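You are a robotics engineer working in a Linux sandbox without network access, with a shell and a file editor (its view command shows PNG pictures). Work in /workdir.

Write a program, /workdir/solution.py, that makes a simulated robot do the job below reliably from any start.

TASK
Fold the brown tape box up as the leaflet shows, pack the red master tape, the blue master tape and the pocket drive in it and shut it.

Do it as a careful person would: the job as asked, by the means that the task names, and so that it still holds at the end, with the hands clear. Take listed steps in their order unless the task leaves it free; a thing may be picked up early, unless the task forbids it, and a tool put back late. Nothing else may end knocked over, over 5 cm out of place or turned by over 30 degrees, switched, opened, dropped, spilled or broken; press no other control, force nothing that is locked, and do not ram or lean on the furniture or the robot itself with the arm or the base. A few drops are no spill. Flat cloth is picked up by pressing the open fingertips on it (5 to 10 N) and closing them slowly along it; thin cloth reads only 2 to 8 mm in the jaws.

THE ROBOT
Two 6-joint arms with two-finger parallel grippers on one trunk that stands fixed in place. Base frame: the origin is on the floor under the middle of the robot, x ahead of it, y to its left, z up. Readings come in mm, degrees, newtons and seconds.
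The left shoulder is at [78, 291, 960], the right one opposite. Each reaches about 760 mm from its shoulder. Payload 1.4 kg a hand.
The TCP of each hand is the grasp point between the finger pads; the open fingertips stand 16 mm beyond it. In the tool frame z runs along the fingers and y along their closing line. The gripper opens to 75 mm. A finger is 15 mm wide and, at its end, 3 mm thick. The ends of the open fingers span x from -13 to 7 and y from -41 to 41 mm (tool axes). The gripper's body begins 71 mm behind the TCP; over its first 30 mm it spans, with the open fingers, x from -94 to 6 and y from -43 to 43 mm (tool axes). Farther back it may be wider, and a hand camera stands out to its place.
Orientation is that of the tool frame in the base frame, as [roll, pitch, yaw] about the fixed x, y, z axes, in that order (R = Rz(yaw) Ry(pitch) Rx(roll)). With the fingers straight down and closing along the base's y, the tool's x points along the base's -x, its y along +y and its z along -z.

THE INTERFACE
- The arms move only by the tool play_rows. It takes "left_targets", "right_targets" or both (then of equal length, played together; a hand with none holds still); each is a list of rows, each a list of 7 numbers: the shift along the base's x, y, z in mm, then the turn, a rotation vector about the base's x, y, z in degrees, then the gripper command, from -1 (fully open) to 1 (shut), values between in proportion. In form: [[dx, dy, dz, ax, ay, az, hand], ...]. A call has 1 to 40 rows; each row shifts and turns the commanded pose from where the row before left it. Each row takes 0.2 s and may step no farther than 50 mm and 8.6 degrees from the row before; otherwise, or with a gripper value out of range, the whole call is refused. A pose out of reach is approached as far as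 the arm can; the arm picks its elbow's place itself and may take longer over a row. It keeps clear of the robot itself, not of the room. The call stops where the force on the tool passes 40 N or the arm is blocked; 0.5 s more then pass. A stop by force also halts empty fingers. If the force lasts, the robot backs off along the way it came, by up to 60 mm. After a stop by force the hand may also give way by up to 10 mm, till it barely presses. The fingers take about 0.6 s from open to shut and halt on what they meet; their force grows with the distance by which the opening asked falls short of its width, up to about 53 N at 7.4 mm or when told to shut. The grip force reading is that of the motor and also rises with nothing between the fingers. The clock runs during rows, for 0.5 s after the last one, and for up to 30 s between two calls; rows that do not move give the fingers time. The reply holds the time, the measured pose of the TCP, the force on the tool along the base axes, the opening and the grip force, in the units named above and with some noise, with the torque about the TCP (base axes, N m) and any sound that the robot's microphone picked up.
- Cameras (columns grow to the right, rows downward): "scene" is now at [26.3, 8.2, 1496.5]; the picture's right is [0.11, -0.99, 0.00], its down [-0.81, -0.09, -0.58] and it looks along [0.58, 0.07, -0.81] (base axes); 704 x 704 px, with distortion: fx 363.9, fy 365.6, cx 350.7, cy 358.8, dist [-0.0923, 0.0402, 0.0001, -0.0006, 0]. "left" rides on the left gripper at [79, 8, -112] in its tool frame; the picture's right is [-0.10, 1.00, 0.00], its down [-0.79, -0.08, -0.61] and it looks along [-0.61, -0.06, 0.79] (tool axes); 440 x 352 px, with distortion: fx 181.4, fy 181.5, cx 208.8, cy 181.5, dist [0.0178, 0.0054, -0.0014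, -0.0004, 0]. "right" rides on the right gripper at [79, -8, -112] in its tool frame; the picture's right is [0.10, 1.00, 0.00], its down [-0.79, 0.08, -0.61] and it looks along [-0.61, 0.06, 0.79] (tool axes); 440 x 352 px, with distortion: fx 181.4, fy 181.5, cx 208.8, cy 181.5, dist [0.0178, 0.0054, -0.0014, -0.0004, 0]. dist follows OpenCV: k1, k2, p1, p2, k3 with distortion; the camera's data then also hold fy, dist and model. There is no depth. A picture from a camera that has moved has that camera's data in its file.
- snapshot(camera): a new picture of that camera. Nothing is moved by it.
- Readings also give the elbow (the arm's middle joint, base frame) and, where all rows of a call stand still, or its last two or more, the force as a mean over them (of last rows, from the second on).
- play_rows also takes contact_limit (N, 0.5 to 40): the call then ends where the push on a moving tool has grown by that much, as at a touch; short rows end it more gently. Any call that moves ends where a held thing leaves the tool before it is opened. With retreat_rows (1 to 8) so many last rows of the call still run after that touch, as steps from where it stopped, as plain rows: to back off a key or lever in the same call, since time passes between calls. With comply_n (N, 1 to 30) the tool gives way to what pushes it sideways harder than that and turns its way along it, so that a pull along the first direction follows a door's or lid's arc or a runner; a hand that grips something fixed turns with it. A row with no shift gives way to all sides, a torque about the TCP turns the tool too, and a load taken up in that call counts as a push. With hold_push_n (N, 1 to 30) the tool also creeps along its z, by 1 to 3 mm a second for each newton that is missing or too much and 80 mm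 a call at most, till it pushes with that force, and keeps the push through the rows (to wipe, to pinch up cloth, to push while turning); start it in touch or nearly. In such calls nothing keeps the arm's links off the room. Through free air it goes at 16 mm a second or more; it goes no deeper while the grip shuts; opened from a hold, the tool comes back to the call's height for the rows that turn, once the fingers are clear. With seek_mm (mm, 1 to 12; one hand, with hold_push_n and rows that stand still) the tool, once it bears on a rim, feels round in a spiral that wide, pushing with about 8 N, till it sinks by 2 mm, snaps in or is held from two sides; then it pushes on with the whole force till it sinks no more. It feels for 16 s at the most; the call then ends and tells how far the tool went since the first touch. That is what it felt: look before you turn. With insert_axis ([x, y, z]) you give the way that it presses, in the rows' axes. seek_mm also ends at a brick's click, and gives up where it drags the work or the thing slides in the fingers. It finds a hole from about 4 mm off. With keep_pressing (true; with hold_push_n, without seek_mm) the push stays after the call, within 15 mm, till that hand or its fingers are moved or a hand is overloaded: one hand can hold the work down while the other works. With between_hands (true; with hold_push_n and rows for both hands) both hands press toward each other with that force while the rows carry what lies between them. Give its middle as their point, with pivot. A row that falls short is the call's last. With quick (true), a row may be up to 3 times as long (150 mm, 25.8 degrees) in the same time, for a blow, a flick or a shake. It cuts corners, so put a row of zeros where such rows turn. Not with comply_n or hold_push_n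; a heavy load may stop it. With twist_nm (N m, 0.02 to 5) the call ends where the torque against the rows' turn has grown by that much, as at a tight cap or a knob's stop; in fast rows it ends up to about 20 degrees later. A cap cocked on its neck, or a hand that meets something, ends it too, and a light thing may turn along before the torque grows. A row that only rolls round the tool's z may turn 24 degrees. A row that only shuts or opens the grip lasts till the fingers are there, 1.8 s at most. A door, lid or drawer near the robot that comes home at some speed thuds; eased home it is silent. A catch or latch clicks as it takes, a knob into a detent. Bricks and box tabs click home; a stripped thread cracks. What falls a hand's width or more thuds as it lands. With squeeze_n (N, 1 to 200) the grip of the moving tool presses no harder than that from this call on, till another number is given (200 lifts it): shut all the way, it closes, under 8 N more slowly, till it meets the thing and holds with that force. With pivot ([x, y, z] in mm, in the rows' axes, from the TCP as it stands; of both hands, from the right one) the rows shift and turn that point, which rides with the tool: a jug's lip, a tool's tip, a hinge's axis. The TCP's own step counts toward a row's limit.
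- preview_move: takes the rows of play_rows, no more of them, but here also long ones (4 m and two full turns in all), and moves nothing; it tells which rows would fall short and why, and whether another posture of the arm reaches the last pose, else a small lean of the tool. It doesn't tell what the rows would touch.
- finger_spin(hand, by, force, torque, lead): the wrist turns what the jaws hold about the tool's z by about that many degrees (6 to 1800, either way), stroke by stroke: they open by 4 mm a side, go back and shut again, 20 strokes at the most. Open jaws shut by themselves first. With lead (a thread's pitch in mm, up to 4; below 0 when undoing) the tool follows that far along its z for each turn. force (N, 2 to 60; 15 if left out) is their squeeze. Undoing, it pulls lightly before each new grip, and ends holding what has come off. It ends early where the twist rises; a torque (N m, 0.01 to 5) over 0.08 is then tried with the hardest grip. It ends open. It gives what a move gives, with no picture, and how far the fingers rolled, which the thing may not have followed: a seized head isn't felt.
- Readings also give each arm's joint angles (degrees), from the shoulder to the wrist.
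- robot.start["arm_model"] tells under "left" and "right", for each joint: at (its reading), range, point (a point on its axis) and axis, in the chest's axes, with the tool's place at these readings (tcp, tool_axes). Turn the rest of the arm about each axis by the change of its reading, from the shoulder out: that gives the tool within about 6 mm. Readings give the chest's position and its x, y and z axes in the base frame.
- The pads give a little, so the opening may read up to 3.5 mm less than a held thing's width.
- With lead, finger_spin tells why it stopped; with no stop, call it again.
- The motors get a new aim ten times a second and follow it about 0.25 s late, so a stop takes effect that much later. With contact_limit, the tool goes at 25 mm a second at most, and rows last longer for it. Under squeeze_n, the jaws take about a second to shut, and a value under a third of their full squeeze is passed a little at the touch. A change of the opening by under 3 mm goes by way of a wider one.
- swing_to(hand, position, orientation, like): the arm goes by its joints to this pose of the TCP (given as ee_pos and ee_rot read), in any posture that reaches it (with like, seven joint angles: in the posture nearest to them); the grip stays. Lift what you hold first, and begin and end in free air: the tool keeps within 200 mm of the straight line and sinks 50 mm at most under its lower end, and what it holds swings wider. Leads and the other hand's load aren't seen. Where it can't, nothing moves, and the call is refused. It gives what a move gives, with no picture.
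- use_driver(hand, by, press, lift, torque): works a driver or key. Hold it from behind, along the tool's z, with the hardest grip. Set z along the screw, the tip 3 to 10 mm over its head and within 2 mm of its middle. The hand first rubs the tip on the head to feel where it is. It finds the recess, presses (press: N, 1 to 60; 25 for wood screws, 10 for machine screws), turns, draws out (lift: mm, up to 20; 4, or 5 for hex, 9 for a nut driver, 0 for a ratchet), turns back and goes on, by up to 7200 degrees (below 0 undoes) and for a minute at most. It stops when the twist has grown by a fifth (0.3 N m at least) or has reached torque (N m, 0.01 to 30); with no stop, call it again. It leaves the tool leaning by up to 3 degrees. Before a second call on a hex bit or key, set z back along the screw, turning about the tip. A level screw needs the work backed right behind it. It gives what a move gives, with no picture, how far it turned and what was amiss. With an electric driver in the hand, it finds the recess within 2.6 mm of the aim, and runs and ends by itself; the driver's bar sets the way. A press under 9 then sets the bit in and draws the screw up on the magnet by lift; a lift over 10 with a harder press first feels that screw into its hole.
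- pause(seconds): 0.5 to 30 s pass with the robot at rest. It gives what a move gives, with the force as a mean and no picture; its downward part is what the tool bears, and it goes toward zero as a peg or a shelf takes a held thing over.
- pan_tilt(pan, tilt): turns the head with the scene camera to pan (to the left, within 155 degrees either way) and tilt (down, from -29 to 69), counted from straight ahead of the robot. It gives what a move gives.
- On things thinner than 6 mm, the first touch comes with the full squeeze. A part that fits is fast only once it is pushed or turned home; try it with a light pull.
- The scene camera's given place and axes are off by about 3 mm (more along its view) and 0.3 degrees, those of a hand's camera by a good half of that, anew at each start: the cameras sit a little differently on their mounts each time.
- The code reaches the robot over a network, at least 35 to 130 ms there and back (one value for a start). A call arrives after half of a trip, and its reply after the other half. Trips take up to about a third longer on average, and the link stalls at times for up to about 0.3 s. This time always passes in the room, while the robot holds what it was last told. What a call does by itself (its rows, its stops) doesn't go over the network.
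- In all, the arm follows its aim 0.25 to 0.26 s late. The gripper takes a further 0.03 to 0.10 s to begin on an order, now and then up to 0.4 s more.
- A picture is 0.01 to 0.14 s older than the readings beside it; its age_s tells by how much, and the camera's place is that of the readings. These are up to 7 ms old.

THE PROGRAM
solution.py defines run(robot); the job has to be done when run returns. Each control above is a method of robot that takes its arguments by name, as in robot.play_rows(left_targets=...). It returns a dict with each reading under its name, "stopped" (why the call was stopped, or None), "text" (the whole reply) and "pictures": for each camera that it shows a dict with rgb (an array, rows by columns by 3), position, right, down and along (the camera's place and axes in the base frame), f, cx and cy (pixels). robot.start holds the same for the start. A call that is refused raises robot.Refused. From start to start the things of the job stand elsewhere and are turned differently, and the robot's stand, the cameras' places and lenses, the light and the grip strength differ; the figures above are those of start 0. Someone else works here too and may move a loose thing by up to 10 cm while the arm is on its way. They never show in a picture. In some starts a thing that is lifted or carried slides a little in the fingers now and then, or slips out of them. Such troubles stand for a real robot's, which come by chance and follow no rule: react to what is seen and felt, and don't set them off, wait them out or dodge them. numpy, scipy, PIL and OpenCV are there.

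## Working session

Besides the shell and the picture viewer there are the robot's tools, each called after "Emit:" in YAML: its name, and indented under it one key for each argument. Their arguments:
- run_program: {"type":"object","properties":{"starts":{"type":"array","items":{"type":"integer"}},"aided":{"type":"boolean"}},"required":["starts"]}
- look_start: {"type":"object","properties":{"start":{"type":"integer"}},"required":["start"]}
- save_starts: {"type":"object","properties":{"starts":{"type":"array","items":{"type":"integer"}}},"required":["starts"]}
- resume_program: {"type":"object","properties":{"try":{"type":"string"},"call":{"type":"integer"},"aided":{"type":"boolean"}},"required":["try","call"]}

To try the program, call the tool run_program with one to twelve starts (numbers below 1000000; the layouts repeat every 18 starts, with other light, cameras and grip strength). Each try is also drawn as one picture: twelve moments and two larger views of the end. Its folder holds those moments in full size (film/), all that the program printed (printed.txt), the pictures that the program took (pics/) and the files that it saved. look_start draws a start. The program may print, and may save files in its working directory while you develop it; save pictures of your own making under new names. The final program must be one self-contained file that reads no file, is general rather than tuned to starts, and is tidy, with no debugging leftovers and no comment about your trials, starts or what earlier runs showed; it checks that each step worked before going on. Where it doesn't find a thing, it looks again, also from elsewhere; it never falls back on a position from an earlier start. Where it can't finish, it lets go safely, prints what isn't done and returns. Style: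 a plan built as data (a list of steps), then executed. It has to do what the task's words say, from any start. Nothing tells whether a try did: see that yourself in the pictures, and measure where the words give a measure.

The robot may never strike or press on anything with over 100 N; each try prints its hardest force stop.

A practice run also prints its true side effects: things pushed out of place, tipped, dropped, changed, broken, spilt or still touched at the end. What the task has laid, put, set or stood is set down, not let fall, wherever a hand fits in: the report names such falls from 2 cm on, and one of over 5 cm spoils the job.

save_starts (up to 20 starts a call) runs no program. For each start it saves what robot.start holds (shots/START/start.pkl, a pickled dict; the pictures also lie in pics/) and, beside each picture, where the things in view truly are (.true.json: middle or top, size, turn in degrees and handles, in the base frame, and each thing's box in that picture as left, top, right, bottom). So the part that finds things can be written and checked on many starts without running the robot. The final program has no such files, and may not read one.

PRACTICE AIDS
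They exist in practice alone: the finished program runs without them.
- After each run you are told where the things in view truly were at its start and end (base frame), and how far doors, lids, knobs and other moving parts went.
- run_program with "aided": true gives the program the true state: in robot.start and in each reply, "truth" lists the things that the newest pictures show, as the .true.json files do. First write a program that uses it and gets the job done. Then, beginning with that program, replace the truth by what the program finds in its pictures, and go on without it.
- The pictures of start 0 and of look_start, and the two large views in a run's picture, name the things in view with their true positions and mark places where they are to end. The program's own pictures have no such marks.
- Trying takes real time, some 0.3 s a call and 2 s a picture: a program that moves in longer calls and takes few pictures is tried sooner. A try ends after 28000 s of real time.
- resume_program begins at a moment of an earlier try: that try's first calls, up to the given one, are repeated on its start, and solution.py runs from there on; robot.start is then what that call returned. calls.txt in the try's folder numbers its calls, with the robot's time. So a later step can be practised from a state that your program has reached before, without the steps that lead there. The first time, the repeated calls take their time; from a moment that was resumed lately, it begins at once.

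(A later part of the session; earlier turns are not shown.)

```bash
cd /workdir; cat src/p5*.py src/p7*.py src/p9*.py
```

```text
# ---------------------------------------------------------------- what is known of the scene

class Job:
    """The robot, and where the box and the things are."""

    def __init__(self, robot):
        self.rig = Rig(robot)
        self.eyes = Eyes(self.rig)
        self.items, self.packed, self.desk_edge, self.guesses = {}, [], None, [{}]
        self.misled = {name: [] for name in ITEMS}

    @property
    def box(self):
        return self.eyes.box

    def expect(self, *guesses):
        """The box is about to be worked on; its creases will be at one of these guesses when it is next seen."""
        self.guesses = list(guesses)
        self.eyes.moved()

    def see(self, camera, find, doubts, guesses=None):
        """Brings the box's pose, its creases and the arm's errors up to date; gives the view, if it shows the box."""
        view = self.eyes.take(camera)
        for amount in doubts:
            self.eyes.doubt(amount, camera)
            found = find(view, guesses or self.guesses)
            check(self, view, found, guesses or self.guesses, 'overview' * (find == self.eyes.locate))  # DEV
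            if found:
                self.guesses = [{}]
                return view
        return None

    def look(self, camera, guesses=None, least=0.45):
        return self.see(camera, lambda view, guesses: self.eyes.fit(view, guesses, least=least), (0.2, 1.0), guesses)

    def overview(self):
        """Finds the box with the head's camera, the hands out of the way; where that fails, the head turns and looks again."""
        self.rig.park(*HANDS)
        for doubts in ((0.3, 1.0, 2.0), (0.3,), (0.3,)):
            view = self.see("scene", self.eyes.locate, doubts)
            if view:
                return view
            self.rig.turn_head()
        raise Trouble("the box is not to be seen")

    def find_items(self):
        """Finds the things that lie on the desk; a faint match is taken only when other views show no better one."""
        names = [name for name in ITEMS if name not in self.packed and name != self.rig.carrying]
        for least in (0.3, 0.3, 0.2):
            view = self.overview()
            found = self.eyes.items(view, names, self.items, self.misled)
            [check_item(self, view, name, *found[name]) for name in names]  # DEV
            unseen = [name for name in names if found[name][0] < least]
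            if not unseen:
                self.items.update({name: pose for name, (_, pose) in found.items()})
                return
            self.rig.turn_head()
        raise Trouble("the %s is not to be seen" % unseen[0])

    def approach(self, hand, aim, height=75.0, from_above=False, least=0.45):
        """Takes a hand to the goal that aim gives, and looks, until the box is seen where it was taken to be.

        A blurred or shaded view from the hand may show fewer edges, as long as the head's camera finds the box.
        """
        for _ in range(3):
            goal, guesses = aim(), self.guesses
            self.rig.travel(height, **{hand: goal})
            if from_above:
                self.look("scene")
            if not self.look(hand, guesses, least):
                if not self.look("scene", guesses):
                    raise Trouble("the box is not where it was")
                self.look(hand, guesses, 0.3)
            if np.linalg.norm(aim().place - goal.place) < 15:
                return
        raise Trouble("the box does not keep still")

    def station(self, purpose):
        """The pose of the box at which the hands reach what they have to, with the box well on the desk.

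        To get behind the lid the left arm swings wide, so the box then lies to the right, away from the room's side wall.
        """
        edge = self.desk_edge
        near = max(310, edge + 16)
        return vec(*{"far side": (max(395, edge + 60), 140, 18),
                     "near side": (near + 80, 130, 22),
                     "walls": (max(402, edge + 60), 128, 12 if edge < 175 else 6 if edge < 275 else 0),
                     "far wing": (max(388, edge + 80), 20, 8),
                     "near wing": (near + 138, 5, 12),
                     "flap": (max(410, edge + 90), 10, 4),
                     "packing": (max(400, edge + 70), 15, 0),
                     "lid": (max(398, edge + 68), -62, 0)}[purpose])


def survey(job):
    """Finds the desk and the box, and learns the arms' errors from the hands' views of the blank."""
    job.desk_edge = job.eyes.desk_edge(job.overview())
    say('desk', job.desk_edge)  # DEV
    left = max(230.0, job.box.origin[1] + 20)
    for height, spin in ((140, 0), (100, 80)):
        job.rig.travel(**{hand: Goal(vec(340, y, TABLE + height), rz(-side_of(hand) * spin) @ DOWN, OPEN)
                          for hand, y in zip(HANDS, (left, left - 300))})
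        for hand in HANDS:
            job.look(hand)
    job.overview()
    job.eyes.trust_head()


# ---------------------------------------------------------------- pressing and sliding

def press_down(goal, force):
    """Sinks gently from above a goal and builds up a push."""
    return [goal.but(place=goal.place + 12 * Z, pace=16.0), goal.but(pace=6.0), goal.but(force=-force * Z, rows=4)]


def lift_off(rig, hand, height=30.0):
    goal = rig.goal[hand].eased()
    rig.go(hand, goal, goal.but(place=goal.place + 8 * Z, rows=1), goal.but(place=goal.place + height * Z, rows=1, pace=25.0))


def slide(rig, hand, goal, shift, push, grip):
    """Presses the fingertips on a flat thing and drags it along; grip is the share of the push that friction takes."""
    pulling = goal.but(force=push * (grip * unit(shift) - Z), rows=2)
    end = pulling.but(place=goal.place + shift, pace=9.0)
    rig.go(hand, *press_down(goal, push), pulling, end, end.but(rows=2))
    tell(JOB, hand, 'slid', Frame(vec(0, 0, TABLE), np.eye(3)))  # DEV
    rig.go(hand, end.but(place=vec(*rig.where(hand)[:2], goal.place[2]), force=-push * Z, rows=2))
    lift_off(rig, hand)


def fingertips_on(rig, hand, spot, elbow):
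    """The shut fingertips on a spot, the hand leaning as far as it has to in order to reach it."""
    outward = atan2d(*(spot - shoulder(hand))[1::-1])
    leaning = [Goal(spot, rz(outward) @ ry(-lean) @ rz(-90 * side_of(hand)) @ DOWN, 0) for lean in range(0, 64, 3)]
    return next((goal for goal in leaning if rig.reaches(hand, goal, elbow)), leaning[-1])


def hold_down(job, hand, y, push, lean):
    """Presses the shut fingertips on the box, the hand leaning away from the other one."""
    goal = lambda height: Goal(job.box.at(0, y, height), job.box.axes @ rx(-side_of(hand) * lean) @ DOWN, 0)
    job.approach(hand, lambda: goal(70))
    job.rig.go(hand, *press_down(goal(1), push))


def bring_box(job, pose, good=lambda: False):
    """Slides the box toward a pose until it is there or otherwise lies well."""
    for _ in range(7):
        if good() or np.all(np.abs(job.eyes.pose - pose) < (9, 14, 3.5)):
            return
        if not shift_box(job, pose) and not drag_box(job, pose):
            return
        job.overview()
        say('  moved', REC.angles())  # DEV
    raise Trouble("the box would not slide into place")


def shift_box(job, pose):
    """Takes the box by a standing wall and slides it to a pose; says whether there was a wall within reach."""
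    rig, eyes = job.rig, job.eyes

    def way(grip):
        _, x, y, spin = grip
        start = eyes.pose
        count = int(max(2, np.linalg.norm(pose[:2] - start[:2]) / 40, abs(pose[2] - start[2]) / 6))
        return [Goal(frame.at(x, y, 30), frame.axes @ rz(spin) @ DOWN, 0, pace=16.0)
                for frame in map(on_table, np.linspace(start, pose, count + 1))]
    grips = [(hand, 0, -94, 0) for hand in HANDS[::-1] if eyes.angle("inner wall") > 75]
    grips += [(hand, side * 92, y, spin) for side, name in ((1, "far side"), (-1, "near side")) if eyes.angle(name) > 70
              for hand in HANDS for y in (30, 0, 55, -40) for spin in (-90, 90)]
    grip = next((grip for grip in grips if all(rig.reaches(grip[0], goal, 8) and goal.place[0] > 255 for goal in way(grip))), None)
    if grip is None:
        return False
    hand, over = grip[0], lambda goal: goal.but(place=goal.place + 45 * Z, opening=40)
    job.approach(hand, lambda: over(way(grip)[0]))
    path = way(grip)
    rig.go(hand, over(path[0]), path[0].but(opening=40), path[0], path[0].but(rows=3), *path[1:], path[-1].but(rows=2))
    rig.go(hand, path[-1].but(opening=40, rows=2), over(path[-1]))
    eyes.moved(pose, 8.0)
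    return True


def drag_box(job, pose):
    """Presses on the base and drags the box, which hardly turns that way, toward a pose; says whether that could help."""
    goal = lambda height: fingertips_on(job.rig, "left", job.box.at(0, 55, height), 25)
    shift = lambda: on_table(pose).at(0, 55) - job.box.at(0, 55)
    if np.linalg.norm(shift()) < 9:
        return False
    job.approach("left", lambda: goal(70))
    slide(job.rig, "left", goal(1), unit(shift()) * min(130.0, np.linalg.norm(shift())), 7.0, 0.55)
    job.eyes.moved(spread=30.0)
    return True


# ---------------------------------------------------------------- the things to pack

GRIP_HEIGHT = 6.0
SPARE_SPOTS = [vec(x, y) for x in range(300, 470, 20) for y in range(-230, -500, -20)]
DRAGS = [length * vec(cosd(way), sind(way)) for length in (35, 60, 90, 125) for way in range(0, 360, 15)]
PAD_SIDE = -200.0       # behind the mat and to the right of this y the desk bears a raised pad


def grasp_of(job, pose):
    """The grasp from above that the right hand can take of a thing at a pose, if any."""
    x, y, yaw = pose
    grasps = [Goal(vec(x, y, TABLE + GRIP_HEIGHT), rz(wrap(yaw, 180) + spin) @ DOWN, OPEN) for spin in (0, -180, 180)]
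    return next((goal for goal in grasps if x > 265 and job.rig.reaches("right", goal, 8)), None)


def crowding(job, name, spot):
    """By how much a thing at a spot would come too near the blank, the other things, the desk's edge and the pad."""
    outside = vec(job.desk_edge + MAT_DEPTH - 8 - spot[0], spot[1] - PAD_SIDE)
    pad = np.linalg.norm(np.maximum(outside, 0)) + 2 * min(outside.max(), 0)
    lacks = [55 - gap_to_box(job, spot), 2 * (job.desk_edge + 65 - spot[0]), 55 - pad]
    lacks += [112 - np.linalg.norm(spot - pose[:2]) for other, pose in job.items.items() if other != name and other not in job.packed]
    return np.maximum(lacks, 0).sum()


def spare_spot(job, name):
    """A free place on the desk, well within the right hand's reach."""
    return min(SPARE_SPOTS, key=lambda spot: crowding(job, name, spot) + max(0, 80 - gap_to_box(job, spot))
               + 0.08 * np.linalg.norm(spot - job.items[name][:2]))


def gap_to_box(job, spot):
    """How far a spot lies outside the flat blank."""
    x, y, _ = job.box.local(vec(*spot[:2], TABLE))
    return min(np.hypot(max(abs(x) - half, 0), max(front - y, y - 371, 0)) for half, front in ((143, -154), (93, -208)))


def in_the_way(job, name):
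    x, y, _ = job.items[name]
    return gap_to_box(job, (x, y)) < 62 or not grasp_of(job, job.items[name]) or (y > -175 and abs(x - job.station("walls")[0]) < 215)


def sight(job, name, goal):
    """Hovers over a thing and looks; says whether it lies where it was taken to be. In doubt the head's camera decides."""
    hover, expected = goal.but(place=vec(*goal.place[:2], TABLE + 75)), job.items[name]
    job.rig.travel(right=hover)
    view = job.eyes.take("right")
    score, found = job.eyes.refine(view, name, expected, 32.0)
    check_item(job, view, name, score, found)  # DEV
    if score > (0.33 if alike(found, expected, 15) else 0.58):
        job.items[name] = found
        return alike(found, expected, 20)
    job.find_items()
    job.rig.travel(right=hover)
    return alike(job.items[name], expected, 8)


def alike(pose, other, reach):
    return np.linalg.norm(pose[:2] - other[:2]) < reach and abs(wrap(pose[2] - other[2], 180)) < 1.6 * reach


def touching(job, spot, height=THICK, elbow=15):
    """The right hand's shut fingertips over a spot of the desk."""
    place = vec(*spot[:2], TABLE + height)
    return Goal(place, ry(12) @ DOWN, 0) if spot[0] < 300 else fingertips_on(job.rig, "right", place, elbow)


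def drag_cost(job, name, shift):
    crowded = [crowding(job, name, job.items[name][:2] + share * shift) for share in np.linspace(0.2, 1, 5)]
    return max(crowded) + np.mean(crowded) + 0.1 * np.linalg.norm(shift)


def drag_item(job, name):
    """Presses a fingertip on a thing and drags it to where it can be grasped, or toward there."""
    pose = job.items[name]

    def short(shift):
        spot = pose[:2] + shift
        within = all(grasp_of(job, pose + np.append(shift + more * unit(shift), turned)) for more, turned in ((-14, -6), (-14, 6), (22, 0)))
        return 0 if within else max(5, np.linalg.norm(spot - shoulder("right")[:2]) - 485, 295 - spot[0])
    useful = [shift for shift in DRAGS if short(shift) <= max(0, short(vec(0, 0)) - 45)] or DRAGS
    shift = min(useful, key=lambda shift: 2 * short(shift) + drag_cost(job, name, shift))
    slide_item(job, name, touching(job, pose[:2] - 11 * unit(shift)), shift, 15.0)


def hook_item(job, name):
    """Draws a thing in by its far edge with the slanting finger, since the outstretched arm presses too lightly to drag it.

    The stroke is so short that a finger that slips stays on top of the thing.
    """
    pose = job.items[name]
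    inward = atan2d(*(shoulder("right") - pose)[1::-1])
    way = min((vec(cosd(inward + off), sind(inward + off)) for off in (0, -12, 12)), key=lambda way: round(drag_cost(job, name, 45 * way)))
    half = 0.5 / np.max(np.abs(way @ rz(pose[2])[:2, :2]) / ITEMS[name])
    starts = [touching(job, pose[:2] - back * way, THICK - 3, 4) for back in np.arange(half + 12, 0, -3)]
    start = next((goal for goal in starts if job.rig.reaches("right", goal, 4)), starts[-1])
    say('  hook half %.0f back %.0f lean %.0f' % (half, np.linalg.norm(start.place[:2] - pose[:2]), np.degrees(np.arccos(-start.axes[2, 2]))))  # DEV
    slide_item(job, name, start, way * (np.linalg.norm(start.place[:2] - pose[:2]) + half - 18), 7.0)


def slide_item(job, name, start, shift, push):
    job.rig.go("right", start.but(place=start.place + 35 * Z, rows=3))
    say('  drag', name, job.items[name].round(), shift.round())  # DEV
    slide(job.rig, "right", start, vec(*shift, 0), push, 0.45)
    job.items[name] = job.items[name] + vec(*shift, 0)
    job.find_items()
    say('  dragged', name, job.items[name].round(), [(t['centre'], t['yaw'], t['tilt']) for t in REC.items if np.hypot(*(job.items[name][:2] - t['centre'][:2])) < 60])  # DEV


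def draw_in(job, name):
    """Brings a thing that is too far or too near to be grasped some way into reach."""
    if sight(job, name, touching(job, job.items[name]).but(opening=OPEN)):
        far = np.linalg.norm(job.items[name][:2] - shoulder("right")[:2]) > 640
        (hook_item if far else drag_item)(job, name)


def pick_up(job, name):
    """Grasps a thing and lifts it a little; says whether that was done."""
    rig, grasp = job.rig, grasp_of(job, job.items[name])
    if grasp is None:
        draw_in(job, name)
        return False
    grasp = sight(job, name, grasp) and grasp_of(job, job.items[name])
    if not grasp:
        return False
    rig.aim("right", grasp.but(place=grasp.place + 36 * Z), grasp.but(place=grasp.place + 20 * Z, pace=8.0))
    rig.go("right", grasp.but(pace=8.0), grasp.but(rows=1))
    shut = grasp.but(opening=0)
    rig.go("right", shut, shut.but(rows=4))
    tell(job, 'right', 'grasp')  # DEV
    if abs(rig.width("right") - ITEMS[name][1] + 1) > 5:
        job.misled[name] += [job.items[name]] * (rig.width("right") < 10)
        rig.go("right", grasp.but(rows=3), grasp.but(place=grasp.place + 40 * Z))
        job.find_items()
        return False
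    rig.carrying = name
    rig.go("right", shut.but(place=grasp.place + 24 * Z, pace=10.0))
    return True


def carry(job, name, goal):
    """Carries the thing that is held low over the desk, in case it slips, but well clear of the box and the other things."""
    way = np.linspace(job.rig.where("right")[:2], goal.place[:2], 12)
    crosses = any(np.linalg.norm(way - pose[:2], axis=1).min() < 105 for other, pose in job.items.items() if other != name)
    job.rig.travel(74.0 if gap_to_box(job, way[0]) == 0 else 48.0 if crosses else 30.0, right=goal)


def set_down(job, name, goal):
    """Lowers the thing that is held until it rests, and lets go; if it hangs askew, a light grip lets it settle."""
    rig, loose = job.rig, goal.but(opening=ITEMS[name][1] + 7)
    short = lambda: rig.where("right")[2] - goal.place[2]
    if rig.width("right") < 30:
        raise Trouble("the %s slipped out of the hand" % name)
    rig.go("right", goal.but(place=goal.place + 10 * Z, pace=14.0), goal.but(pace=6.0), goal.but(force=-1.0 * Z, rows=2))
    tell(job, 'right', 'put')  # DEV
    if 7 < short() < 32:
        rig.go("right", goal.but(force=-2.0 * Z, rows=8), squeeze=3)
        tell(job, 'right', 'settled')  # DEV
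    if short() > 15:
        raise Trouble("the %s came down on something" % name)
    rig.carrying = None
    rig.go("right", loose.but(rows=3), loose.but(place=goal.place + 66 * Z, pace=14.0), squeeze=200)


def put_aside(job, name):
    goal = Goal(vec(*spare_spot(job, name), TABLE + GRIP_HEIGHT), DOWN, 0)
    carry(job, name, goal.but(place=goal.place + 24 * Z))
    set_down(job, name, goal)
    job.items[name] = vec(*goal.place[:2], 0)
    job.find_items()


def clear_desk(job):
    """Puts the things that lie on the blank, or where it will be worked on, aside."""
    job.find_items()
    for _ in range(16):
        if job.rig.carrying:
            put_aside(job, job.rig.carrying)
        names = [name for name in ITEMS if in_the_way(job, name)]
        if not names:
            return
        pick_up(job, min(names, key=lambda name: job.items[name][0]))
    raise Trouble("the things could not be put aside")


def lies_at(job, name, pose):
    """Whether a thing shows at a pose, to the right hand's camera or else to the head's."""
    view = job.eyes.take("right")
    check_item(job, view, name, *job.eyes.refine(view, name, pose, 24.0))  # DEV
    return job.eyes.refine(view, name, pose, 24.0)[0] > 0.33 or job.eyes.refine(job.overview(), name, pose, 24.0)[0] > 0.25


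def pack(job, name, x, y, spin):
    """Lays a thing at its place in the box; one that is still in the hand from a failed attempt is grasped anew."""
    rig = job.rig
    if rig.carrying:
        job.find_items()
        put_aside(job, name)
    bring_box(job, job.station("packing"))
    job.find_items()
    if not any(pick_up(job, name) for _ in range(8)):
        raise Trouble("the %s could not be picked up" % name)
    put = lambda y, height: Goal(job.box.at(x, y, height), job.box.axes @ rz(spin) @ DOWN, 0)
    if job.box.local(rig.where("right"))[1] < -150:
        carry(job, name, put(-190, 30))
    job.approach("right", lambda: put(y, 74), height=74.0)
    rig.go("right", put(y, 74))
    set_down(job, name, put(y, CARD + GRIP_HEIGHT))
    job.eyes.moved(spread=2.0)
    job.items[name] = vec(*put(y, 0).place[:2], job.eyes.pose[2] + spin)
    if not lies_at(job, name, job.items[name]):
        raise Trouble("the %s is not to be seen in the box" % name)
    job.packed.append(name)
    say('  packed', name, [np.r_[(rz(-REC.truth['']['yaw']) @ (vec(*t['centre']) - REC.truth['']['centre'])), wrap(t['yaw'] - REC.truth['']['yaw'], 180)].round() for t in REC.items] if REC.truth else '')  # DEV


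# ---------------------------------------------------------------- the plan

PLAN = [
    ("find the box", survey),
    ("put the things aside", clear_desk),
    ("fold up the far side", fold_panel, "far side", 82, 153),
    ("fold up the near side", fold_panel, "near side", 78, 153),
    ("fold in the ears", fold_ears),
    ("roll and lock the front wall", fold_front),
    ("fold up the far wing", fold_panel, "far wing", 87, 164),
    ("fold up the near wing", fold_panel, "near wing", 88, 165),
    ("fold up the flap", fold_panel, "flap", 60, 126),
    ("pack the red tape", pack, "red tape", 39, -36, 90),
    ("pack the blue tape", pack, "blue tape", -39, -36, 90),
    ("pack the pocket drive", pack, "pocket drive", -5, 47, 0),
    ("press the front wall home", press_front),
    ("shut the lid", shut_lid),
]
ATTEMPTS = 6


def attempt(job, action, arguments):
    """Does one step; after a trouble it clears the hands, looks anew and tries again. Gives the last trouble, if any."""
    trouble = None
    for _ in range(ATTEMPTS):
        try:
            if trouble:
                job.rig.back_off()
                job.overview()
            action(job, *arguments)
            return None
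        except Exception as error:
            trouble = error
            print("trouble:", error)
            say('TROUBLE', str(error)[:150], REC.angles(), '' if isinstance(error, Trouble) else traceback.format_exc()[-700:])  # DEV
    return trouble


def run(robot):
    job = Job(robot)
    globals()['JOB'] = job  # DEV
    for index, (_, action, *arguments) in enumerate(PLAN):
        say('=====', PLAN[index][0], 't=%.0f' % job.rig.reading['time'], REC.angles())  # DEV
        trouble = attempt(job, action, arguments)
        if trouble and GO_ON: continue  # DEV
        if trouble:
            with contextlib.suppress(Trouble, robot.Refused):
                job.rig.back_off()
                job.rig.park(*HANDS)
            print("Not done: %s (%s)." % ("; ".join(step[0] for step in PLAN[index:]), trouble))
            return
    print("The box is folded, packed and shut.")
```

```bash
cd /workdir; sed -n 255,450p /tmp/src_065/p6_fold.py
```

```text
            if rig.width(hand) > goal.opening + 10:
                raise Trouble("card is jammed in the jaws")
            extra = np.clip(extra + gain * lag, -most, most)
            if np.linalg.norm(lag) < near:
                break


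WALL_TOP = vec(-10, -97, 52.5)
FRONT_LOCKED = {"front wall": 90, "wall top": 82, "inner wall": 98, "near front ear": 90, "far front ear": 90}
FRONT_SPRUNG = [{"front wall": wall, "wall top": top, "inner wall": inner}
                for wall, top, inner in ((51, 45, 50), (51, 34, 72), (51, 45, 10), (51, 5, 5), (68, 22, 3), (30, 5, 5), (28, 10, 72))]


def is_locked(job):
    return all(job.eyes.angle(crease) > FRONT_LOCKED[crease] - 16 for crease in ("front wall", "wall top", "inner wall"))


def fold_front(job):
    """Stands the front wall up and rolls the inner wall down over the ears until its tabs lock."""
    rig, eyes = job.rig, job.eyes
    if not is_locked(job):
        bring_box(job, job.station("walls"))
        wall, bent = eyes.angle("front wall"), eyes.angle("wall top") + eyes.angle("inner wall")
        if wall < 15:
            raise_front(job)
        hold_square(job)
        if bent > 78:
            catch_front(job, wall)
        else:
            bent = max(0.0, bent) * (wall >= 15)
            stand_front(job, wall, bent)
        if bent > 78 or bend_over(job, bent):
            lock_front(job)
        leave_front(rig)
        rig.park("right")
        rig.go("left", rig.goal["left"].eased())
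        rig.go("left", rig.goal["left"].but(opening=OPEN, rows=2), squeeze=200)
        lift_off(rig, "left", 70)
        job.overview()
    if is_locked(job):
        press_front(job)
        job.expect(FRONT_LOCKED, *FRONT_SPRUNG)
        job.overview()
    if not is_locked(job):
        raise Trouble("the inner wall did not lock")
    for crease in ("wall top", "inner wall"):
        eyes.pin(crease, FRONT_LOCKED[crease])


def hold_square(job):
    """One left fingertip holds the base down while the other finger holds the near side upright, as a stop for the front wall."""
    def goal(height, width, push=0.0, **timing):
        axes = job.box.axes @ rx(-18) @ rz(-90) @ DOWN
        inner = fingertip(np.sign(axes[:, 1] @ job.box.axes[:, 0]), width)
        return Goal(job.box.at(-35, 45, height), axes, width, inner, [(inner, -push * Z)], **timing)
    job.approach("left", lambda: goal(72, OPEN), least=0.33)
    job.rig.go("left", goal(72, OPEN), goal(12, OPEN, pace=16.0), goal(1, OPEN, pace=6.0), goal(1, OPEN, 22, rows=4))
    job.rig.go("left", goal(1, 58, 22, rows=4).but(opening=46), goal(1, 58, 22, rows=3).but(opening=46), squeeze=8)
    tell(job, 'left', 'square')  # DEV


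def raise_front(job):
    """The left hand lifts the box by an ear so that the right one gets under the inner wall."""
    rig = job.rig
    grip = lambda height, opening, roll=0: Goal(job.box.at(-64, -95.5, height), job.box.axes @ ry(roll) @ DOWN, opening)
    under = lambda y, z: Goal(job.box.at(-10, y, z), job.box.axes @ rx(52) @ DOWN, 0, pace=16.0)
    job.approach("right", lambda: under(-222, 60))
    job.approach("left", lambda: grip(72, 36))
    rig.move(left=[grip(28, 36), grip(28, 0).but(rows=3), grip(58, 0, 9).but(pace=10.0)], right=[under(-222, 9)])
    tell(job, 'left', 'lifted')  # DEV
    rig.go("right", under(-188, 12).but(pace=9.0))
    tell(job, 'right', 'under')  # DEV
    rig.go("left", grip(44, 0, 5).but(pace=8.0), grip(44, 30, 5).but(rows=2), grip(84, 30))
    job.eyes.folded("front wall", 4, 5.0)
    job.eyes.moved(spread=10.0)


def upright_from(angle):
    """The direction, in the box's frame, of a front wall that is raised by an angle."""
    return vec(0, -cosd(angle), sind(angle))


def pushing_front(job, wall, direction, lean, width, force, lever):
    """The inner fingertip on the inner wall, which points along direction, with the front wall at the angle wall."""
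    point, normal = fingertip(1, width + 3), upright_from(min(direction, 125) + 90)
    top = vec(-10, -97, 1.5) + 51 * upright_from(wall) + 2.5 * upright_from(wall + min(90, 1.5 * (direction - wall)))
    return Goal(job.box.at(*(top + lever * upright_from(direction) - 3 * normal)), job.box.axes @ rx(lean) @ DOWN, width, point,
                [(point, force * job.box.axes @ normal)], pace=12.0)


def stand_front(job, wall, bent):
    """Raises the front wall by the inner wall; where that is bent from it already, it is pushed close to the crease."""
    closer, firmer = np.interp(bent, (20, 50), (0, 10)), np.interp(bent, (20, 50), (0, 1.5))
    stages = [pushing_front(job, angle, angle + bent, lean, width, 3 + firmer, lever - closer) for angle, lean, width, lever in
              ((8, 52, 0, 34), (20, 52, 0, 32), (32, 48, 0, 30), (44, 42, 0, 28), (56, 35, 10, 26), (68, 35, 30, 25), (80, 35, 50, 24))
              if angle > wall - 14]
    if wall >= 15:
        outside = stages[0].eased().but(place=stages[0].place - 55 * job.box.axes[:, 1], pace=20.0)
        job.approach("right", lambda: outside.but(place=outside.place + 40 * Z), height=100.0)
        job.rig.go("right", outside)
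    job.expect(FRONT_LOCKED, *FRONT_SPRUNG)
    job.rig.go("right", *stages)
    follow(job, "right", [pushing_front(job, 90, 90 + bent, 35, 62, 4 + firmer, 24 - closer)], 0.3, sideways=0.0, near=3.5)


def bend_over(job, bent):
    """Cranks the inner wall over the ears, pushing square to it wherever it has got to; says whether it lies level.

    The fingertip stays close to the wall's top, or else the inner crease gives way first and the tabs end too high.
    At the end it slides out toward the tabs. The first push, against the ears, tells where the wall truly stands.
    """
    rig, box = job.rig, job.box
    tip = lambda: box.local(rig.where("right", rig.goal["right"].point))
    rig.go("right", rig.goal["right"].but(force=rig.goal["right"].force + 2 * box.axes @ upright_from(180 + bent), rows=3))
    rise = tip()[2] - WALL_TOP[2]
    felt = np.clip(tip()[1] - WALL_TOP[1] - (rise * sind(bent + 5) - 4) / cosd(bent + 5), -12, 12)
    error = 4 + (felt - 4) * cosd(bent) ** 2
    hinge, moment, outward, last = WALL_TOP + error * Y, 170.0, 0.0, 0.0
    job.eyes.state[POSE][:2] += 0.7 * error * box.axes[:2, 1]
    say('  hinge error %.0f' % error)  # DEV
    for _ in range(18):
        _, y, z = tip() - hinge
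        radius, angle = np.hypot(y, z), atan2d(z, -y) % 360
        direction = angle + np.degrees(4 / radius)
        tell(job, 'right', 'd%.0f r%.0f m%.0f o%.0f' % (direction, radius, moment, outward))  # DEV
        if direction > 194 or (direction > 180 and radius > 29):
            return radius < 55
        wanted = np.interp(direction, (160, 180), (26, 35))
        moment, last = moment + 35 * (direction < min(last + 4, 180)), direction
        outward = np.clip(0.5 * outward + 0.3 * (wanted - radius), -2, 7)
        push = min(moment / radius, np.interp(direction, (170, 185), (12, 7)))
        width = np.interp(direction, (112, 172), (62, 43))
        point = fingertip(1, width + 3)
        place = hinge + (radius + np.clip(wanted - radius, -4, 8)) * upright_from(min(angle + 13, 183))
        force = push * upright_from(direction + 95) + outward * upright_from(direction + 5)
        rig.go("right", Goal(box.at(*place), box.axes @ rx(np.interp(direction, (90, 180), (35, 13))) @ DOWN, width, point,
                             [(point, box.axes @ force)], pace=8.0, rows=2))
    return last > 174


def catch_front(job, wall):
    """Pushes a front wall that has sprung back upright again with the outer finger, the other one over the inner wall."""
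    def pushing(angle, force, lift=0.0):
        outer, normal = fingertip(-1, 58), vec(0, sind(angle), cosd(angle))
        place = vec(-10, -97 - 39 * cosd(angle) - lift, 1.5 + 39 * sind(angle) + lift) - 2 * normal
        return Goal(job.box.at(*place), job.box.axes @ rx(np.interp(angle, (50, 90), (48, 22))) @ DOWN, 58, outer,
                    [(outer, force * job.box.axes @ normal)], pace=12.0)
    job.approach("right", lambda: pushing(wall, 0, 40), height=100.0)
    job.expect(FRONT_LOCKED, *FRONT_SPRUNG)
    job.rig.go("right", pushing(wall, 0, 40), pushing(wall - 8, 0))
    follow(job, "right", [pushing(angle, 6) for angle in np.linspace(wall, 90, 4)[1:]], sideways=0.5)


def lock_front(job):
    """Presses the inner wall down, then shuts the jaws on both walls and rocks them until the tabs drop into their slots."""
    rig, box = job.rig, job.box
    if sabotage(1): return  # DEV

    def closing(width, height, push, lean):
        outer, inner = fingertip(-1, width), fingertip(1, width)
        return Goal(box.at(-10, -99, height), box.axes @ rx(lean) @ DOWN, width, outer, [(inner, -push * Z), (outer, 2 * box.axes @ Y)], pace=8.0)
    follow(job, "right", [closing(*stage) for stage in ((39, 38, 8, 9), (33, 24, 8, 5), (27, 14, 5, 2), (20, 10, 3, 0))], sideways=0.0)
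    if sabotage(2): return  # DEV
    shut, clicks = closing(9, 10, 0, 0).but(opening=0), rig.clicks
    for _ in range(4):
        rig.go("right", shut.but(rows=3), shut.but(rows=5), squeeze=200)
        tell(job, 'right', 'shut')  # DEV
        if rig.clicks > clicks or rig.width("right") > 25:
            break
        for lean in (-6, -12, 6):
            rig.go("right", closing(9, 10, 0, lean).but(opening=0, force=-8 * Z, rows=4), squeeze=24)
    rig.go("right", shut.but(rows=3), squeeze=10)


def leave_front(rig):
    loose = rig.goal["right"].eased().about(TIP)
    loose = loose.but(opening=max(26, min(OPEN, rig.width("right") + 14)))
    rig.go("right", loose, loose.but(place=vec(*loose.place[:2], TABLE + 118), pace=25.0, rows=1), squeeze=200)
    tell(JOB, 'right', 'off')  # DEV


def press_front(job):
    """Presses the inner wall home with the flank of the shut fingers."""
    goal = lambda height: Goal(job.box.at(-10, -81, height), job.box.axes @ rx(48) @ DOWN, 0)
    job.approach("right", lambda: goal(80))
    pressing = goal(48).but(force=job.box.axes @ vec(0, -4, -24), rows=5)
    job.rig.go("right", goal(80), goal(58).but(pace=10.0), goal(48).but(pace=5.0), pressing, pressing.but(rows=12))
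    tell(job, 'right', 'top')  # DEV
    lift_off(job.rig, "right", 35)
    job.eyes.moved()
```

```bash
cd /workdir; cat src/zz_dev.py | head -76; cat dev/its.py; cat dev/mk.sh; cat dev/ed.py
```

```text
# ================================================================ DEV
import pickle, time, os, glob, traceback
np.set_printoptions(suppress=True, precision=1, linewidth=220)
CAL={'left':vec(0.04,0.14,0.42,2.73,0.65,1.93,0.03,0.23,0.31,22.4,.6,2.7),'right':vec(-0.15,-0.11,-0.79,1.62,0.16,1.13,0.03,0.25,0.72,8.9,.4,2.1)}
NAMES={'right side':'far side','left side':'near side','right front ear':'far front ear','left front ear':'near front ear','right back ear':'far back ear','left back ear':'near back ear','right lid wing':'far wing','left lid wing':'near wing','lid flap':'flap'}
SHORT={'far side':'fS','near side':'nS','far front ear':'fFE','near front ear':'nFE','far back ear':'fBE','near back ear':'nBE','far wing':'fW','near wing':'nW','flap':'fl','front wall':'FW','wall top':'WT','inner wall':'IW','back wall':'BW','lid':'lid'}
class Rec:
    def __init__(s,r,n0=0):
        s._r=r; s.start=r.start; s.Refused=r.Refused; s.n0=n0; s.log=[('start',{},{k:v for k,v in r.start.items() if k!='pictures'})]; s.f=open('log.txt','w'); s.truth={}; s.told={}; s.views=[]; s.items=[]; s.fresh=set(); s.see(r.start)
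    def see(s,o):
        T=o.get('truth') or []
        if T: s.fresh=set(); s.items=[t for t in T if 'box' not in t['name']] or s.items
        for t in T:
            n=t['name'].replace('brown tape box','').strip(); n=NAMES.get(n,n); s.truth[n]=t; s.fresh.add(n)
    def __getattr__(s,n):
        def f(**k):
            t0=time.time(); o=getattr(s._r,n)(**k); o['wall']=time.time()-t0; s.log.append((n,k,{a:b for a,b in o.items() if a!='pictures'})); s.see(o); return o
        return f
    def n(s): return s.n0+len(s.log)-1
    def p(s,*a): print('#%d'%s.n(),*a,file=s.f,flush=True)
    def save(s): s.p('wall %.0f'%sum(l[2].get('wall',0) for l in s.log),'sim',max(l[2].get('time') or 0 for l in s.log)); pickle.dump(s.log,open('log.pkl','wb')); DRY or [pickle.dump(s.views[i:i+20],open('views%02d.pkl'%(i//20),'wb')) for i in range(0,len(s.views),20)]
    def angles(s):
        b=s.truth.get('')
        if not b or 'centre' not in b: return ''
        
        t='box(%d,%d,%d)%d/%d '%(*b['centre'][:2],b['centre'][2]-751,b['yaw'],b['tilt']);old,s.lastbox=s.__dict__.get('lastbox'),t
        return (t if t!=old else '')+' '.join('%s=%.0f'%(SHORT[k],t['now']) for k,t in s.truth.items() if k in SHORT and k in s.fresh and s.news(k,t))
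    def news(s,k,t):
        if abs(t.get('now',0)-s.told.get(k,0))<1.5: return False
        s.told[k]=t.get('now',0);return True
REC=None
try: RUN=int(os.path.basename(os.getcwd())[:3]);START=int(os.getcwd().split('start')[-1])
except ValueError: RUN=START=0
def say(*a): REC.p(*a)
def tell(job,hand,tag='',frame=None):
    rig=job.rig;f=frame or job.box;g=rig.goal[hand]
    say(tag,hand[0],'want',f.local(g.place).round().astype(int),'is',f.local(rig.where(hand,g.point)).round().astype(int),'F',(f.axes.T@rig.force(hand)).round().astype(int),'w%.0f'%rig.width(hand),REC.angles(),[l[:60] for l in rig.reading['text'].split('\n') if not l.startswith(('left','right','time','chest','head','stop'))] or '')
SAB={}
def sabotage(k):
    if SAB.get(START)==k: SAB.pop(START);say('SABOTAGE',k);return True
AIMS=False;DRY=False;GO_ON=False;OVERRIDE=False;STOP=99
def keep(job,view,**k):
    if not DRY: REC.views.append(dict(n=REC.n(),cam=view.camera,pic=view.picture,joints=view.joints,openings=view.openings,laden=view.laden,state=job.eyes.state.copy(),cov=job.eyes.covariance.astype('f'),truth={n:t['now'] if 'now' in t else (t.get('centre'),t.get('yaw')) for n,t in REC.truth.items()},items=REC.items,**k))
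def check(job,view,found,guesses,tag=''):
    tag=tag or next(iter(guesses[0]),'');E=job.eyes;keep(job,view,found=found,tag=tag,guesses=guesses,prior=job.eyes.before);b=REC.truth.get('');L=getattr(E,'last',((0,0),0,0));txt=''
    if b:
        d=E.pose-vec(*b['centre'][:2],b['yaw']);bad={n:t['now'] for n,t in REC.truth.items() if n in SHORT and 'now' in t and n in REC.fresh and abs(E.angle(n)-t['now'])>(3 if n==tag else 9)}
        txt='d%s '%d+' '.join('%s:%.0f/%.0f'%(SHORT[n],E.angle(n),a) for n,a in bad.items())
        if OVERRIDE:
            for n,a in bad.items():
                if abs(E.angle(n)-a)>6 and (n!=tag or OVERRIDE>1): E.folded(n,a,2.)
            if OVERRIDE>1 and np.abs(d).max()>22: E.state[:3]-=d
    if (tag in CREASES and view.camera!='scene' and (not b or tag in bad)) or not found or (b and (set(bad)-{tag} or np.abs(d).max()>9)) or min(L[0])<.6: say('look',view.camera[0],'' if found else 'FAILED',tag,'%.0f'%E.angle(tag) if tag in CREASES else '','%.2f %.2f s%.0f n%d'%(*L[0],L[1],L[2]),txt)
def check_item(job,view,name,score,pose):
    keep(job,view,item=name,score=score,pose=pose);T=[t for t in REC.items if ('drive' in t['name'])==('drive' in name)];e=''
    if T: t=min(T,key=lambda t:np.hypot(*(pose[:2]-t['centre'][:2])));e=np.r_[pose[:2]-t['centre'][:2],wrap(pose[2]-t['yaw'],180)]
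    if view.camera!='scene' or score<.48 or (T and np.abs(e).max()>11): say('item',view.camera[0],name,'%.2f'%score,pose.round(),e)
def safe(f):
    def g(*a,**k):
        try: f(*a,**k)
        except Exception: say('HOOK',traceback.format_exc()[-200:])
    return g
check,check_item,tell=safe(check),safe(check_item),safe(tell)
real_run=run
def run(robot):
    global REC
    REC=Rec(robot);del PLAN[STOP:]
    try: real_run(REC)
    except Exception: say('Traceback '+traceback.format_exc()[-900:])
    finally: say('END',REC.angles());REC.save()
_doubt=Eyes.doubt
def doubt(self,*a): _doubt(self,*a);self.before=(self.state.copy(),self.covariance.astype('f'))
Eyes.doubt=doubt
def resumed(job,angles):
import sys;sys.path.insert(0,'/workdir/dev')
from full import *
import json
from multiprocessing import Pool
def err(name,pose,T):
    T=[t for t in T if ('drive' in t['name'])==('drive' in name)]
    if not T: return None
    t=min(T,key=lambda t:np.hypot(*(pose[:2]-t['centre'][:2])));return np.r_[pose[:2]-t['centre'][:2],wrap(pose[2]-t['yaw'],180)]
def line(tag,E,v,T,names=list(ITEMS)):
    F=E.items(v,names,{},{n:[] for n in ITEMS});o=[]
    for n,(s,p) in F.items():
        e=err(n,p,T)
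        if e is not None and (s<.42 or np.abs(e).max()>13): o.append('%s %.2f %s %s'%(n,s,p.round(),e.round()))
    return (tag,o)
def job(a):
    if a[0]=='shot':
        st=pickle.load(open('/workdir/shots/%d/start.pkl'%a[1],'rb'));j=Job(types.SimpleNamespace(start=st));v=View('scene',st['pictures']['scene'],j.rig)
        T=[t for t in json.load(open('/workdir/shots/%d/pics/000_scene.true.json'%a[1]))['things'] if 'tape' in t['name'] and 'box' not in t['name'] or 'drive' in t['name']]
        return [line(a,j.eyes,v,T)]
    V=[d for d in views(*a) if d.get('item') and d['cam']=='scene'];ns=sorted({d['n'] for d in V});out=[]
    for n in ns[:1]+ns[1::max(1,len(ns)//3)][:3]:
        D=[d for d in V if d['n']==n];E=Eyes(FakeRig());E.state[:]=D[0]['state'];out.append(line((a,n),E,mkview(D[0]),D[0]['items'],[d['item'] for d in D]))
    return out
if __name__=='__main__':
    A=[(int(r),int(s)) for r,s in (re.findall(r'\d+',f.split('/')[-2]) for f in sorted(glob.glob('/workdir/runs/%s_*/views00.pkl'%sys.argv[1])))]
    cv2.setNumThreads(1);n=0
    for out in Pool(2).imap(job,A):
        for tag,o in out:
            n+=1
            if o: print(tag,o)
    print(n,'views')
#!/bin/bash
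# mk.sh 'python overrides'
cd /workdir/src; cat p[0-9]*.py zz_dev.py > ../solution.py; echo "$1" >> ../solution.py; python3 -m py_compile ../solution.py
def sub(f,a,b,n=1):
    s=open(f).read(); assert a in s,(f,a); open(f,'w').write(s.replace(a,b,n))
def between(f,a,b,new):
    s=open(f).read(); i=s.index(a); j=s.index(b,i) if b else len(s); open(f,'w').write(s[:i]+new+s[j:])
S='/workdir/src/';C=S+'p1_core.py';R=S+'p2_rig.py';B=S+'p3_box.py';Ey=S+'p4_eyes.py';J=S+'p5_job.py';F=S+'p6_fold.py';I=S+'p7_items.py';L=S+'p8_lid.py';P=S+'p9_plan.py';D=S+'zz_dev.py'
```

```bash
cd /workdir; cat dev/full.py; ls runs/068_start199 runs/068_start198; ls runs/068_start199/pics | head -20; ls runs/068_start199/pics | wc -l; ls runs/068_start199/pics | tail -5; cat runs/068_start199/pics/1238_scene.json | head -c 1200; nproc; sed -n 205,240p src/p4_eyes.py | head -0; grep -n "def camera" -A32 src/p4_eyes.py
```

```text
import pickle,glob,sys,types
for f in sorted(glob.glob('/workdir/src/p[0-9]*.py')): exec(compile(open(f).read(),f,'exec'))
np.set_printoptions(suppress=True,precision=1,linewidth=220)
def views(r,s): return sum([pickle.load(open(f,'rb')) for f in sorted(glob.glob('/workdir/runs/%03d_start%d/views*.pkl'%(r,s)))],[])
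def mkjob(state=None,edge=250):
    st=pickle.load(open('/workdir/shots/0/start.pkl','rb'));j=Job(types.SimpleNamespace(start=st));j.desk_edge=edge
    if state is not None: j.eyes.state[:]=state
    return j
def say(*a): pass
class FakeRig(Rig):
    def __init__(s): s.errors={};s.carrying=None
    def laden(s,h): return False
def mkview(d):
    rig=FakeRig();rig.reading={**{h+'_joint angles':np.insert(d['joints'][h],2,0) for h in HANDS},**{h+'_grip_width':d['openings'][h] for h in HANDS}}
    v=View(d['cam'],d['pic'],rig);v.laden=d['laden'];return v
def truepose(d): c,y=d['truth'][''];return vec(*c[:2],y)
def flatish(d): return d['truth'][''][0][2]<754
def trueangles(d): return np.array([d['truth'].get(n,0) for n in CREASES],float)
def reference(V,rounds=2):
    E=Eyes(FakeRig());vs=[(d,mkview(d)) for d in V if 'found' in d and flatish(d)];P0=E.covariance.copy()
    for r in range(rounds):
        E.covariance=P0*(1 if r==0 else .3);ok=0
        for d,v in vs:
            if r==0 and not ok: E.state[17:]=vs[4][0]['state'][17:]
            for i,(a,s) in enumerate(zip(truepose(d),(.6,.6,.35))): E.expect(i,a,s)
            for n,a in zip(CREASES,trueangles(d)): E.folded(n,a,.7)
            ok+=E.fit(v)
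    return E,ok,len(vs)
def relerr(d,ref,hand,state=None):
    state=d['state'] if state is None else state;q=d['joints'][hand]
    f=lambda s,p:(lambda t,R:on_table(p).local(t+R@TIP))(*true_pose(hand,q,s[ARM[hand]]))
    return f(state,state[:3])-f(ref,truepose(d))
def sheet(ims,n=4,f='/workdir/pics/a.png'):
    ims=list(ims)+[ims[0]*0]*(-len(ims)%n);cv2.imwrite(f,np.vstack([np.hstack(ims[i:i+n]) for i in range(0,len(ims),n)])[:,:,::-1])
def show(v,k=1.4,g=.7): return cv2.resize(((v.rgb/255.)**g*255).astype('uint8'),None,fx=k,fy=k,interpolation=cv2.INTER_CUBIC)
def crop(v,im,k): 
    if v.camera!='scene': return im[::-1,::-1].copy()
    h,w=round(352*k),round(440*k);return im[int(230*k):int(230*k)+h,int(60*k):int(60*k)+w].copy()
def draw(E,v,k=1.2,angles=None):
    im=show(v,k);o=E.outline(v,angles)
    for u,s,i in zip(o.at,o.support(),o.inner): cv2.circle(im,tuple(((u+.5)*k-.5).round().astype(int)),1,((0,255,0),(0,120,255))[int(i)] if s>.5 else (255,0,0),-1)
    return crop(v,im,k)
def attruth(d,ref):
    E=Eyes(FakeRig());E.state[:]=ref;E.state[:3]=truepose(d);E.state[ANGLES]=trueangles(d);return E
def getref(r,s):
    import os;f='/workdir/runs/%03d_start%d/ref.pkl'%(r,s)
    if not os.path.exists(f): pickle.dump(reference([d for d in views(r,s) if 'found' in d][:70])[0].state,open(f,'wb'))
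    return pickle.load(open(f,'rb'))
runs/068_start198:
calls.txt
film
film.png
pics
printed.txt
solution.py

runs/068_start199:
calls.txt
film
film.png
pics
printed.txt
solution.py
000_left.json
000_left.png
000_right.json
000_right.png
000_scene.json
000_scene.png
003_scene.json
003_scene.png
007_left.json
007_left.png
009_right.json
009_right.png
013_left.json
013_left.png
015_right.json
015_right.png
019_scene.json
019_scene.png
022_scene.json
022_scene.png
512
986_right.png
989_scene.json
989_scene.png
997_scene.json
997_scene.png
{"position": [22.3, -1.1, 1491.3], "right": [-0.0161, -0.9999, 0.0], "down": [-0.8527, 0.0137, -0.5222], "along": [0.5221, -0.0084, -0.8528], "f": 288.1, "cx": 350.7, "cy": 358.8, "fy": 289.5, "dist": [-0.0923, 0.0402, 0.0001, -0.0006, 0], "model": "radial", "age_s": 0.045}2
208:    def camera(self, view, state=None):
209-        """Where a view's camera truly is."""
210-        state = self.state if state is None else state
211-        frame = view.given
212-        if view.camera in HANDS:
213-            q = view.joints[view.camera]
214-            read, true = Frame(*forward(view.camera, q)[:2]), Frame(*true_pose(view.camera, q, state[ARM[view.camera]]))
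215-            mount = frame.seen_from(read)
216-            frame = Frame(true.at(*mount.origin), true.axes @ mount.axes)
217-        return frame.nudged(state[MOUNT[view.camera]])
218-
219-    def hidden(self, view):
220-        """The part of a view that the robot itself covers."""
221-        mask, camera = view.blank_mask(), self.camera(view)
222-        if view.camera == "scene":
223-            view.paint(mask, camera.local(np.array([(x, y, 960) for x in (-40, 130) for y in np.linspace(-360, 360, 7)])))
224-        for hand in HANDS:
225-            errors = self.state[ARM[hand]]
226-            tcp, axes, joints, _ = forward(hand, bent(hand, view.joints[hand], errors))
227-            tool = Frame(tcp + errors[9:12], axes).seen_from(camera)
228-            parts = gripper_parts(view.openings[hand], view.laden[hand])
229-            if hand != view.camera:
230-                parts.append(np.vstack([vec(85, 0, -118) + 28 * CUBE, vec(-10, 0, -135) + 14 * CUBE]))
231-                for a, b, radius in zip(joints[1:4], joints[2:5], (48, 42, 42)):
232-                    ends = camera.local(np.array([a, b]) + errors[9:12])
233-                    view.paint(mask, np.vstack([end + radius * CUBE for end in np.linspace(*ends, 4)]))
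234-            for part in parts:
235-                view.paint(mask, tool.world(part))
236-        return cv2.dilate(mask, np.ones((5, 5), np.uint8))
237-
238-    def outline(self, view, angles=None):
239-        return Outline(view, self.camera(view).seen_from(self.box), self.state[ANGLES] if angles is None else angles,
240-                       self.hidden(view))
```

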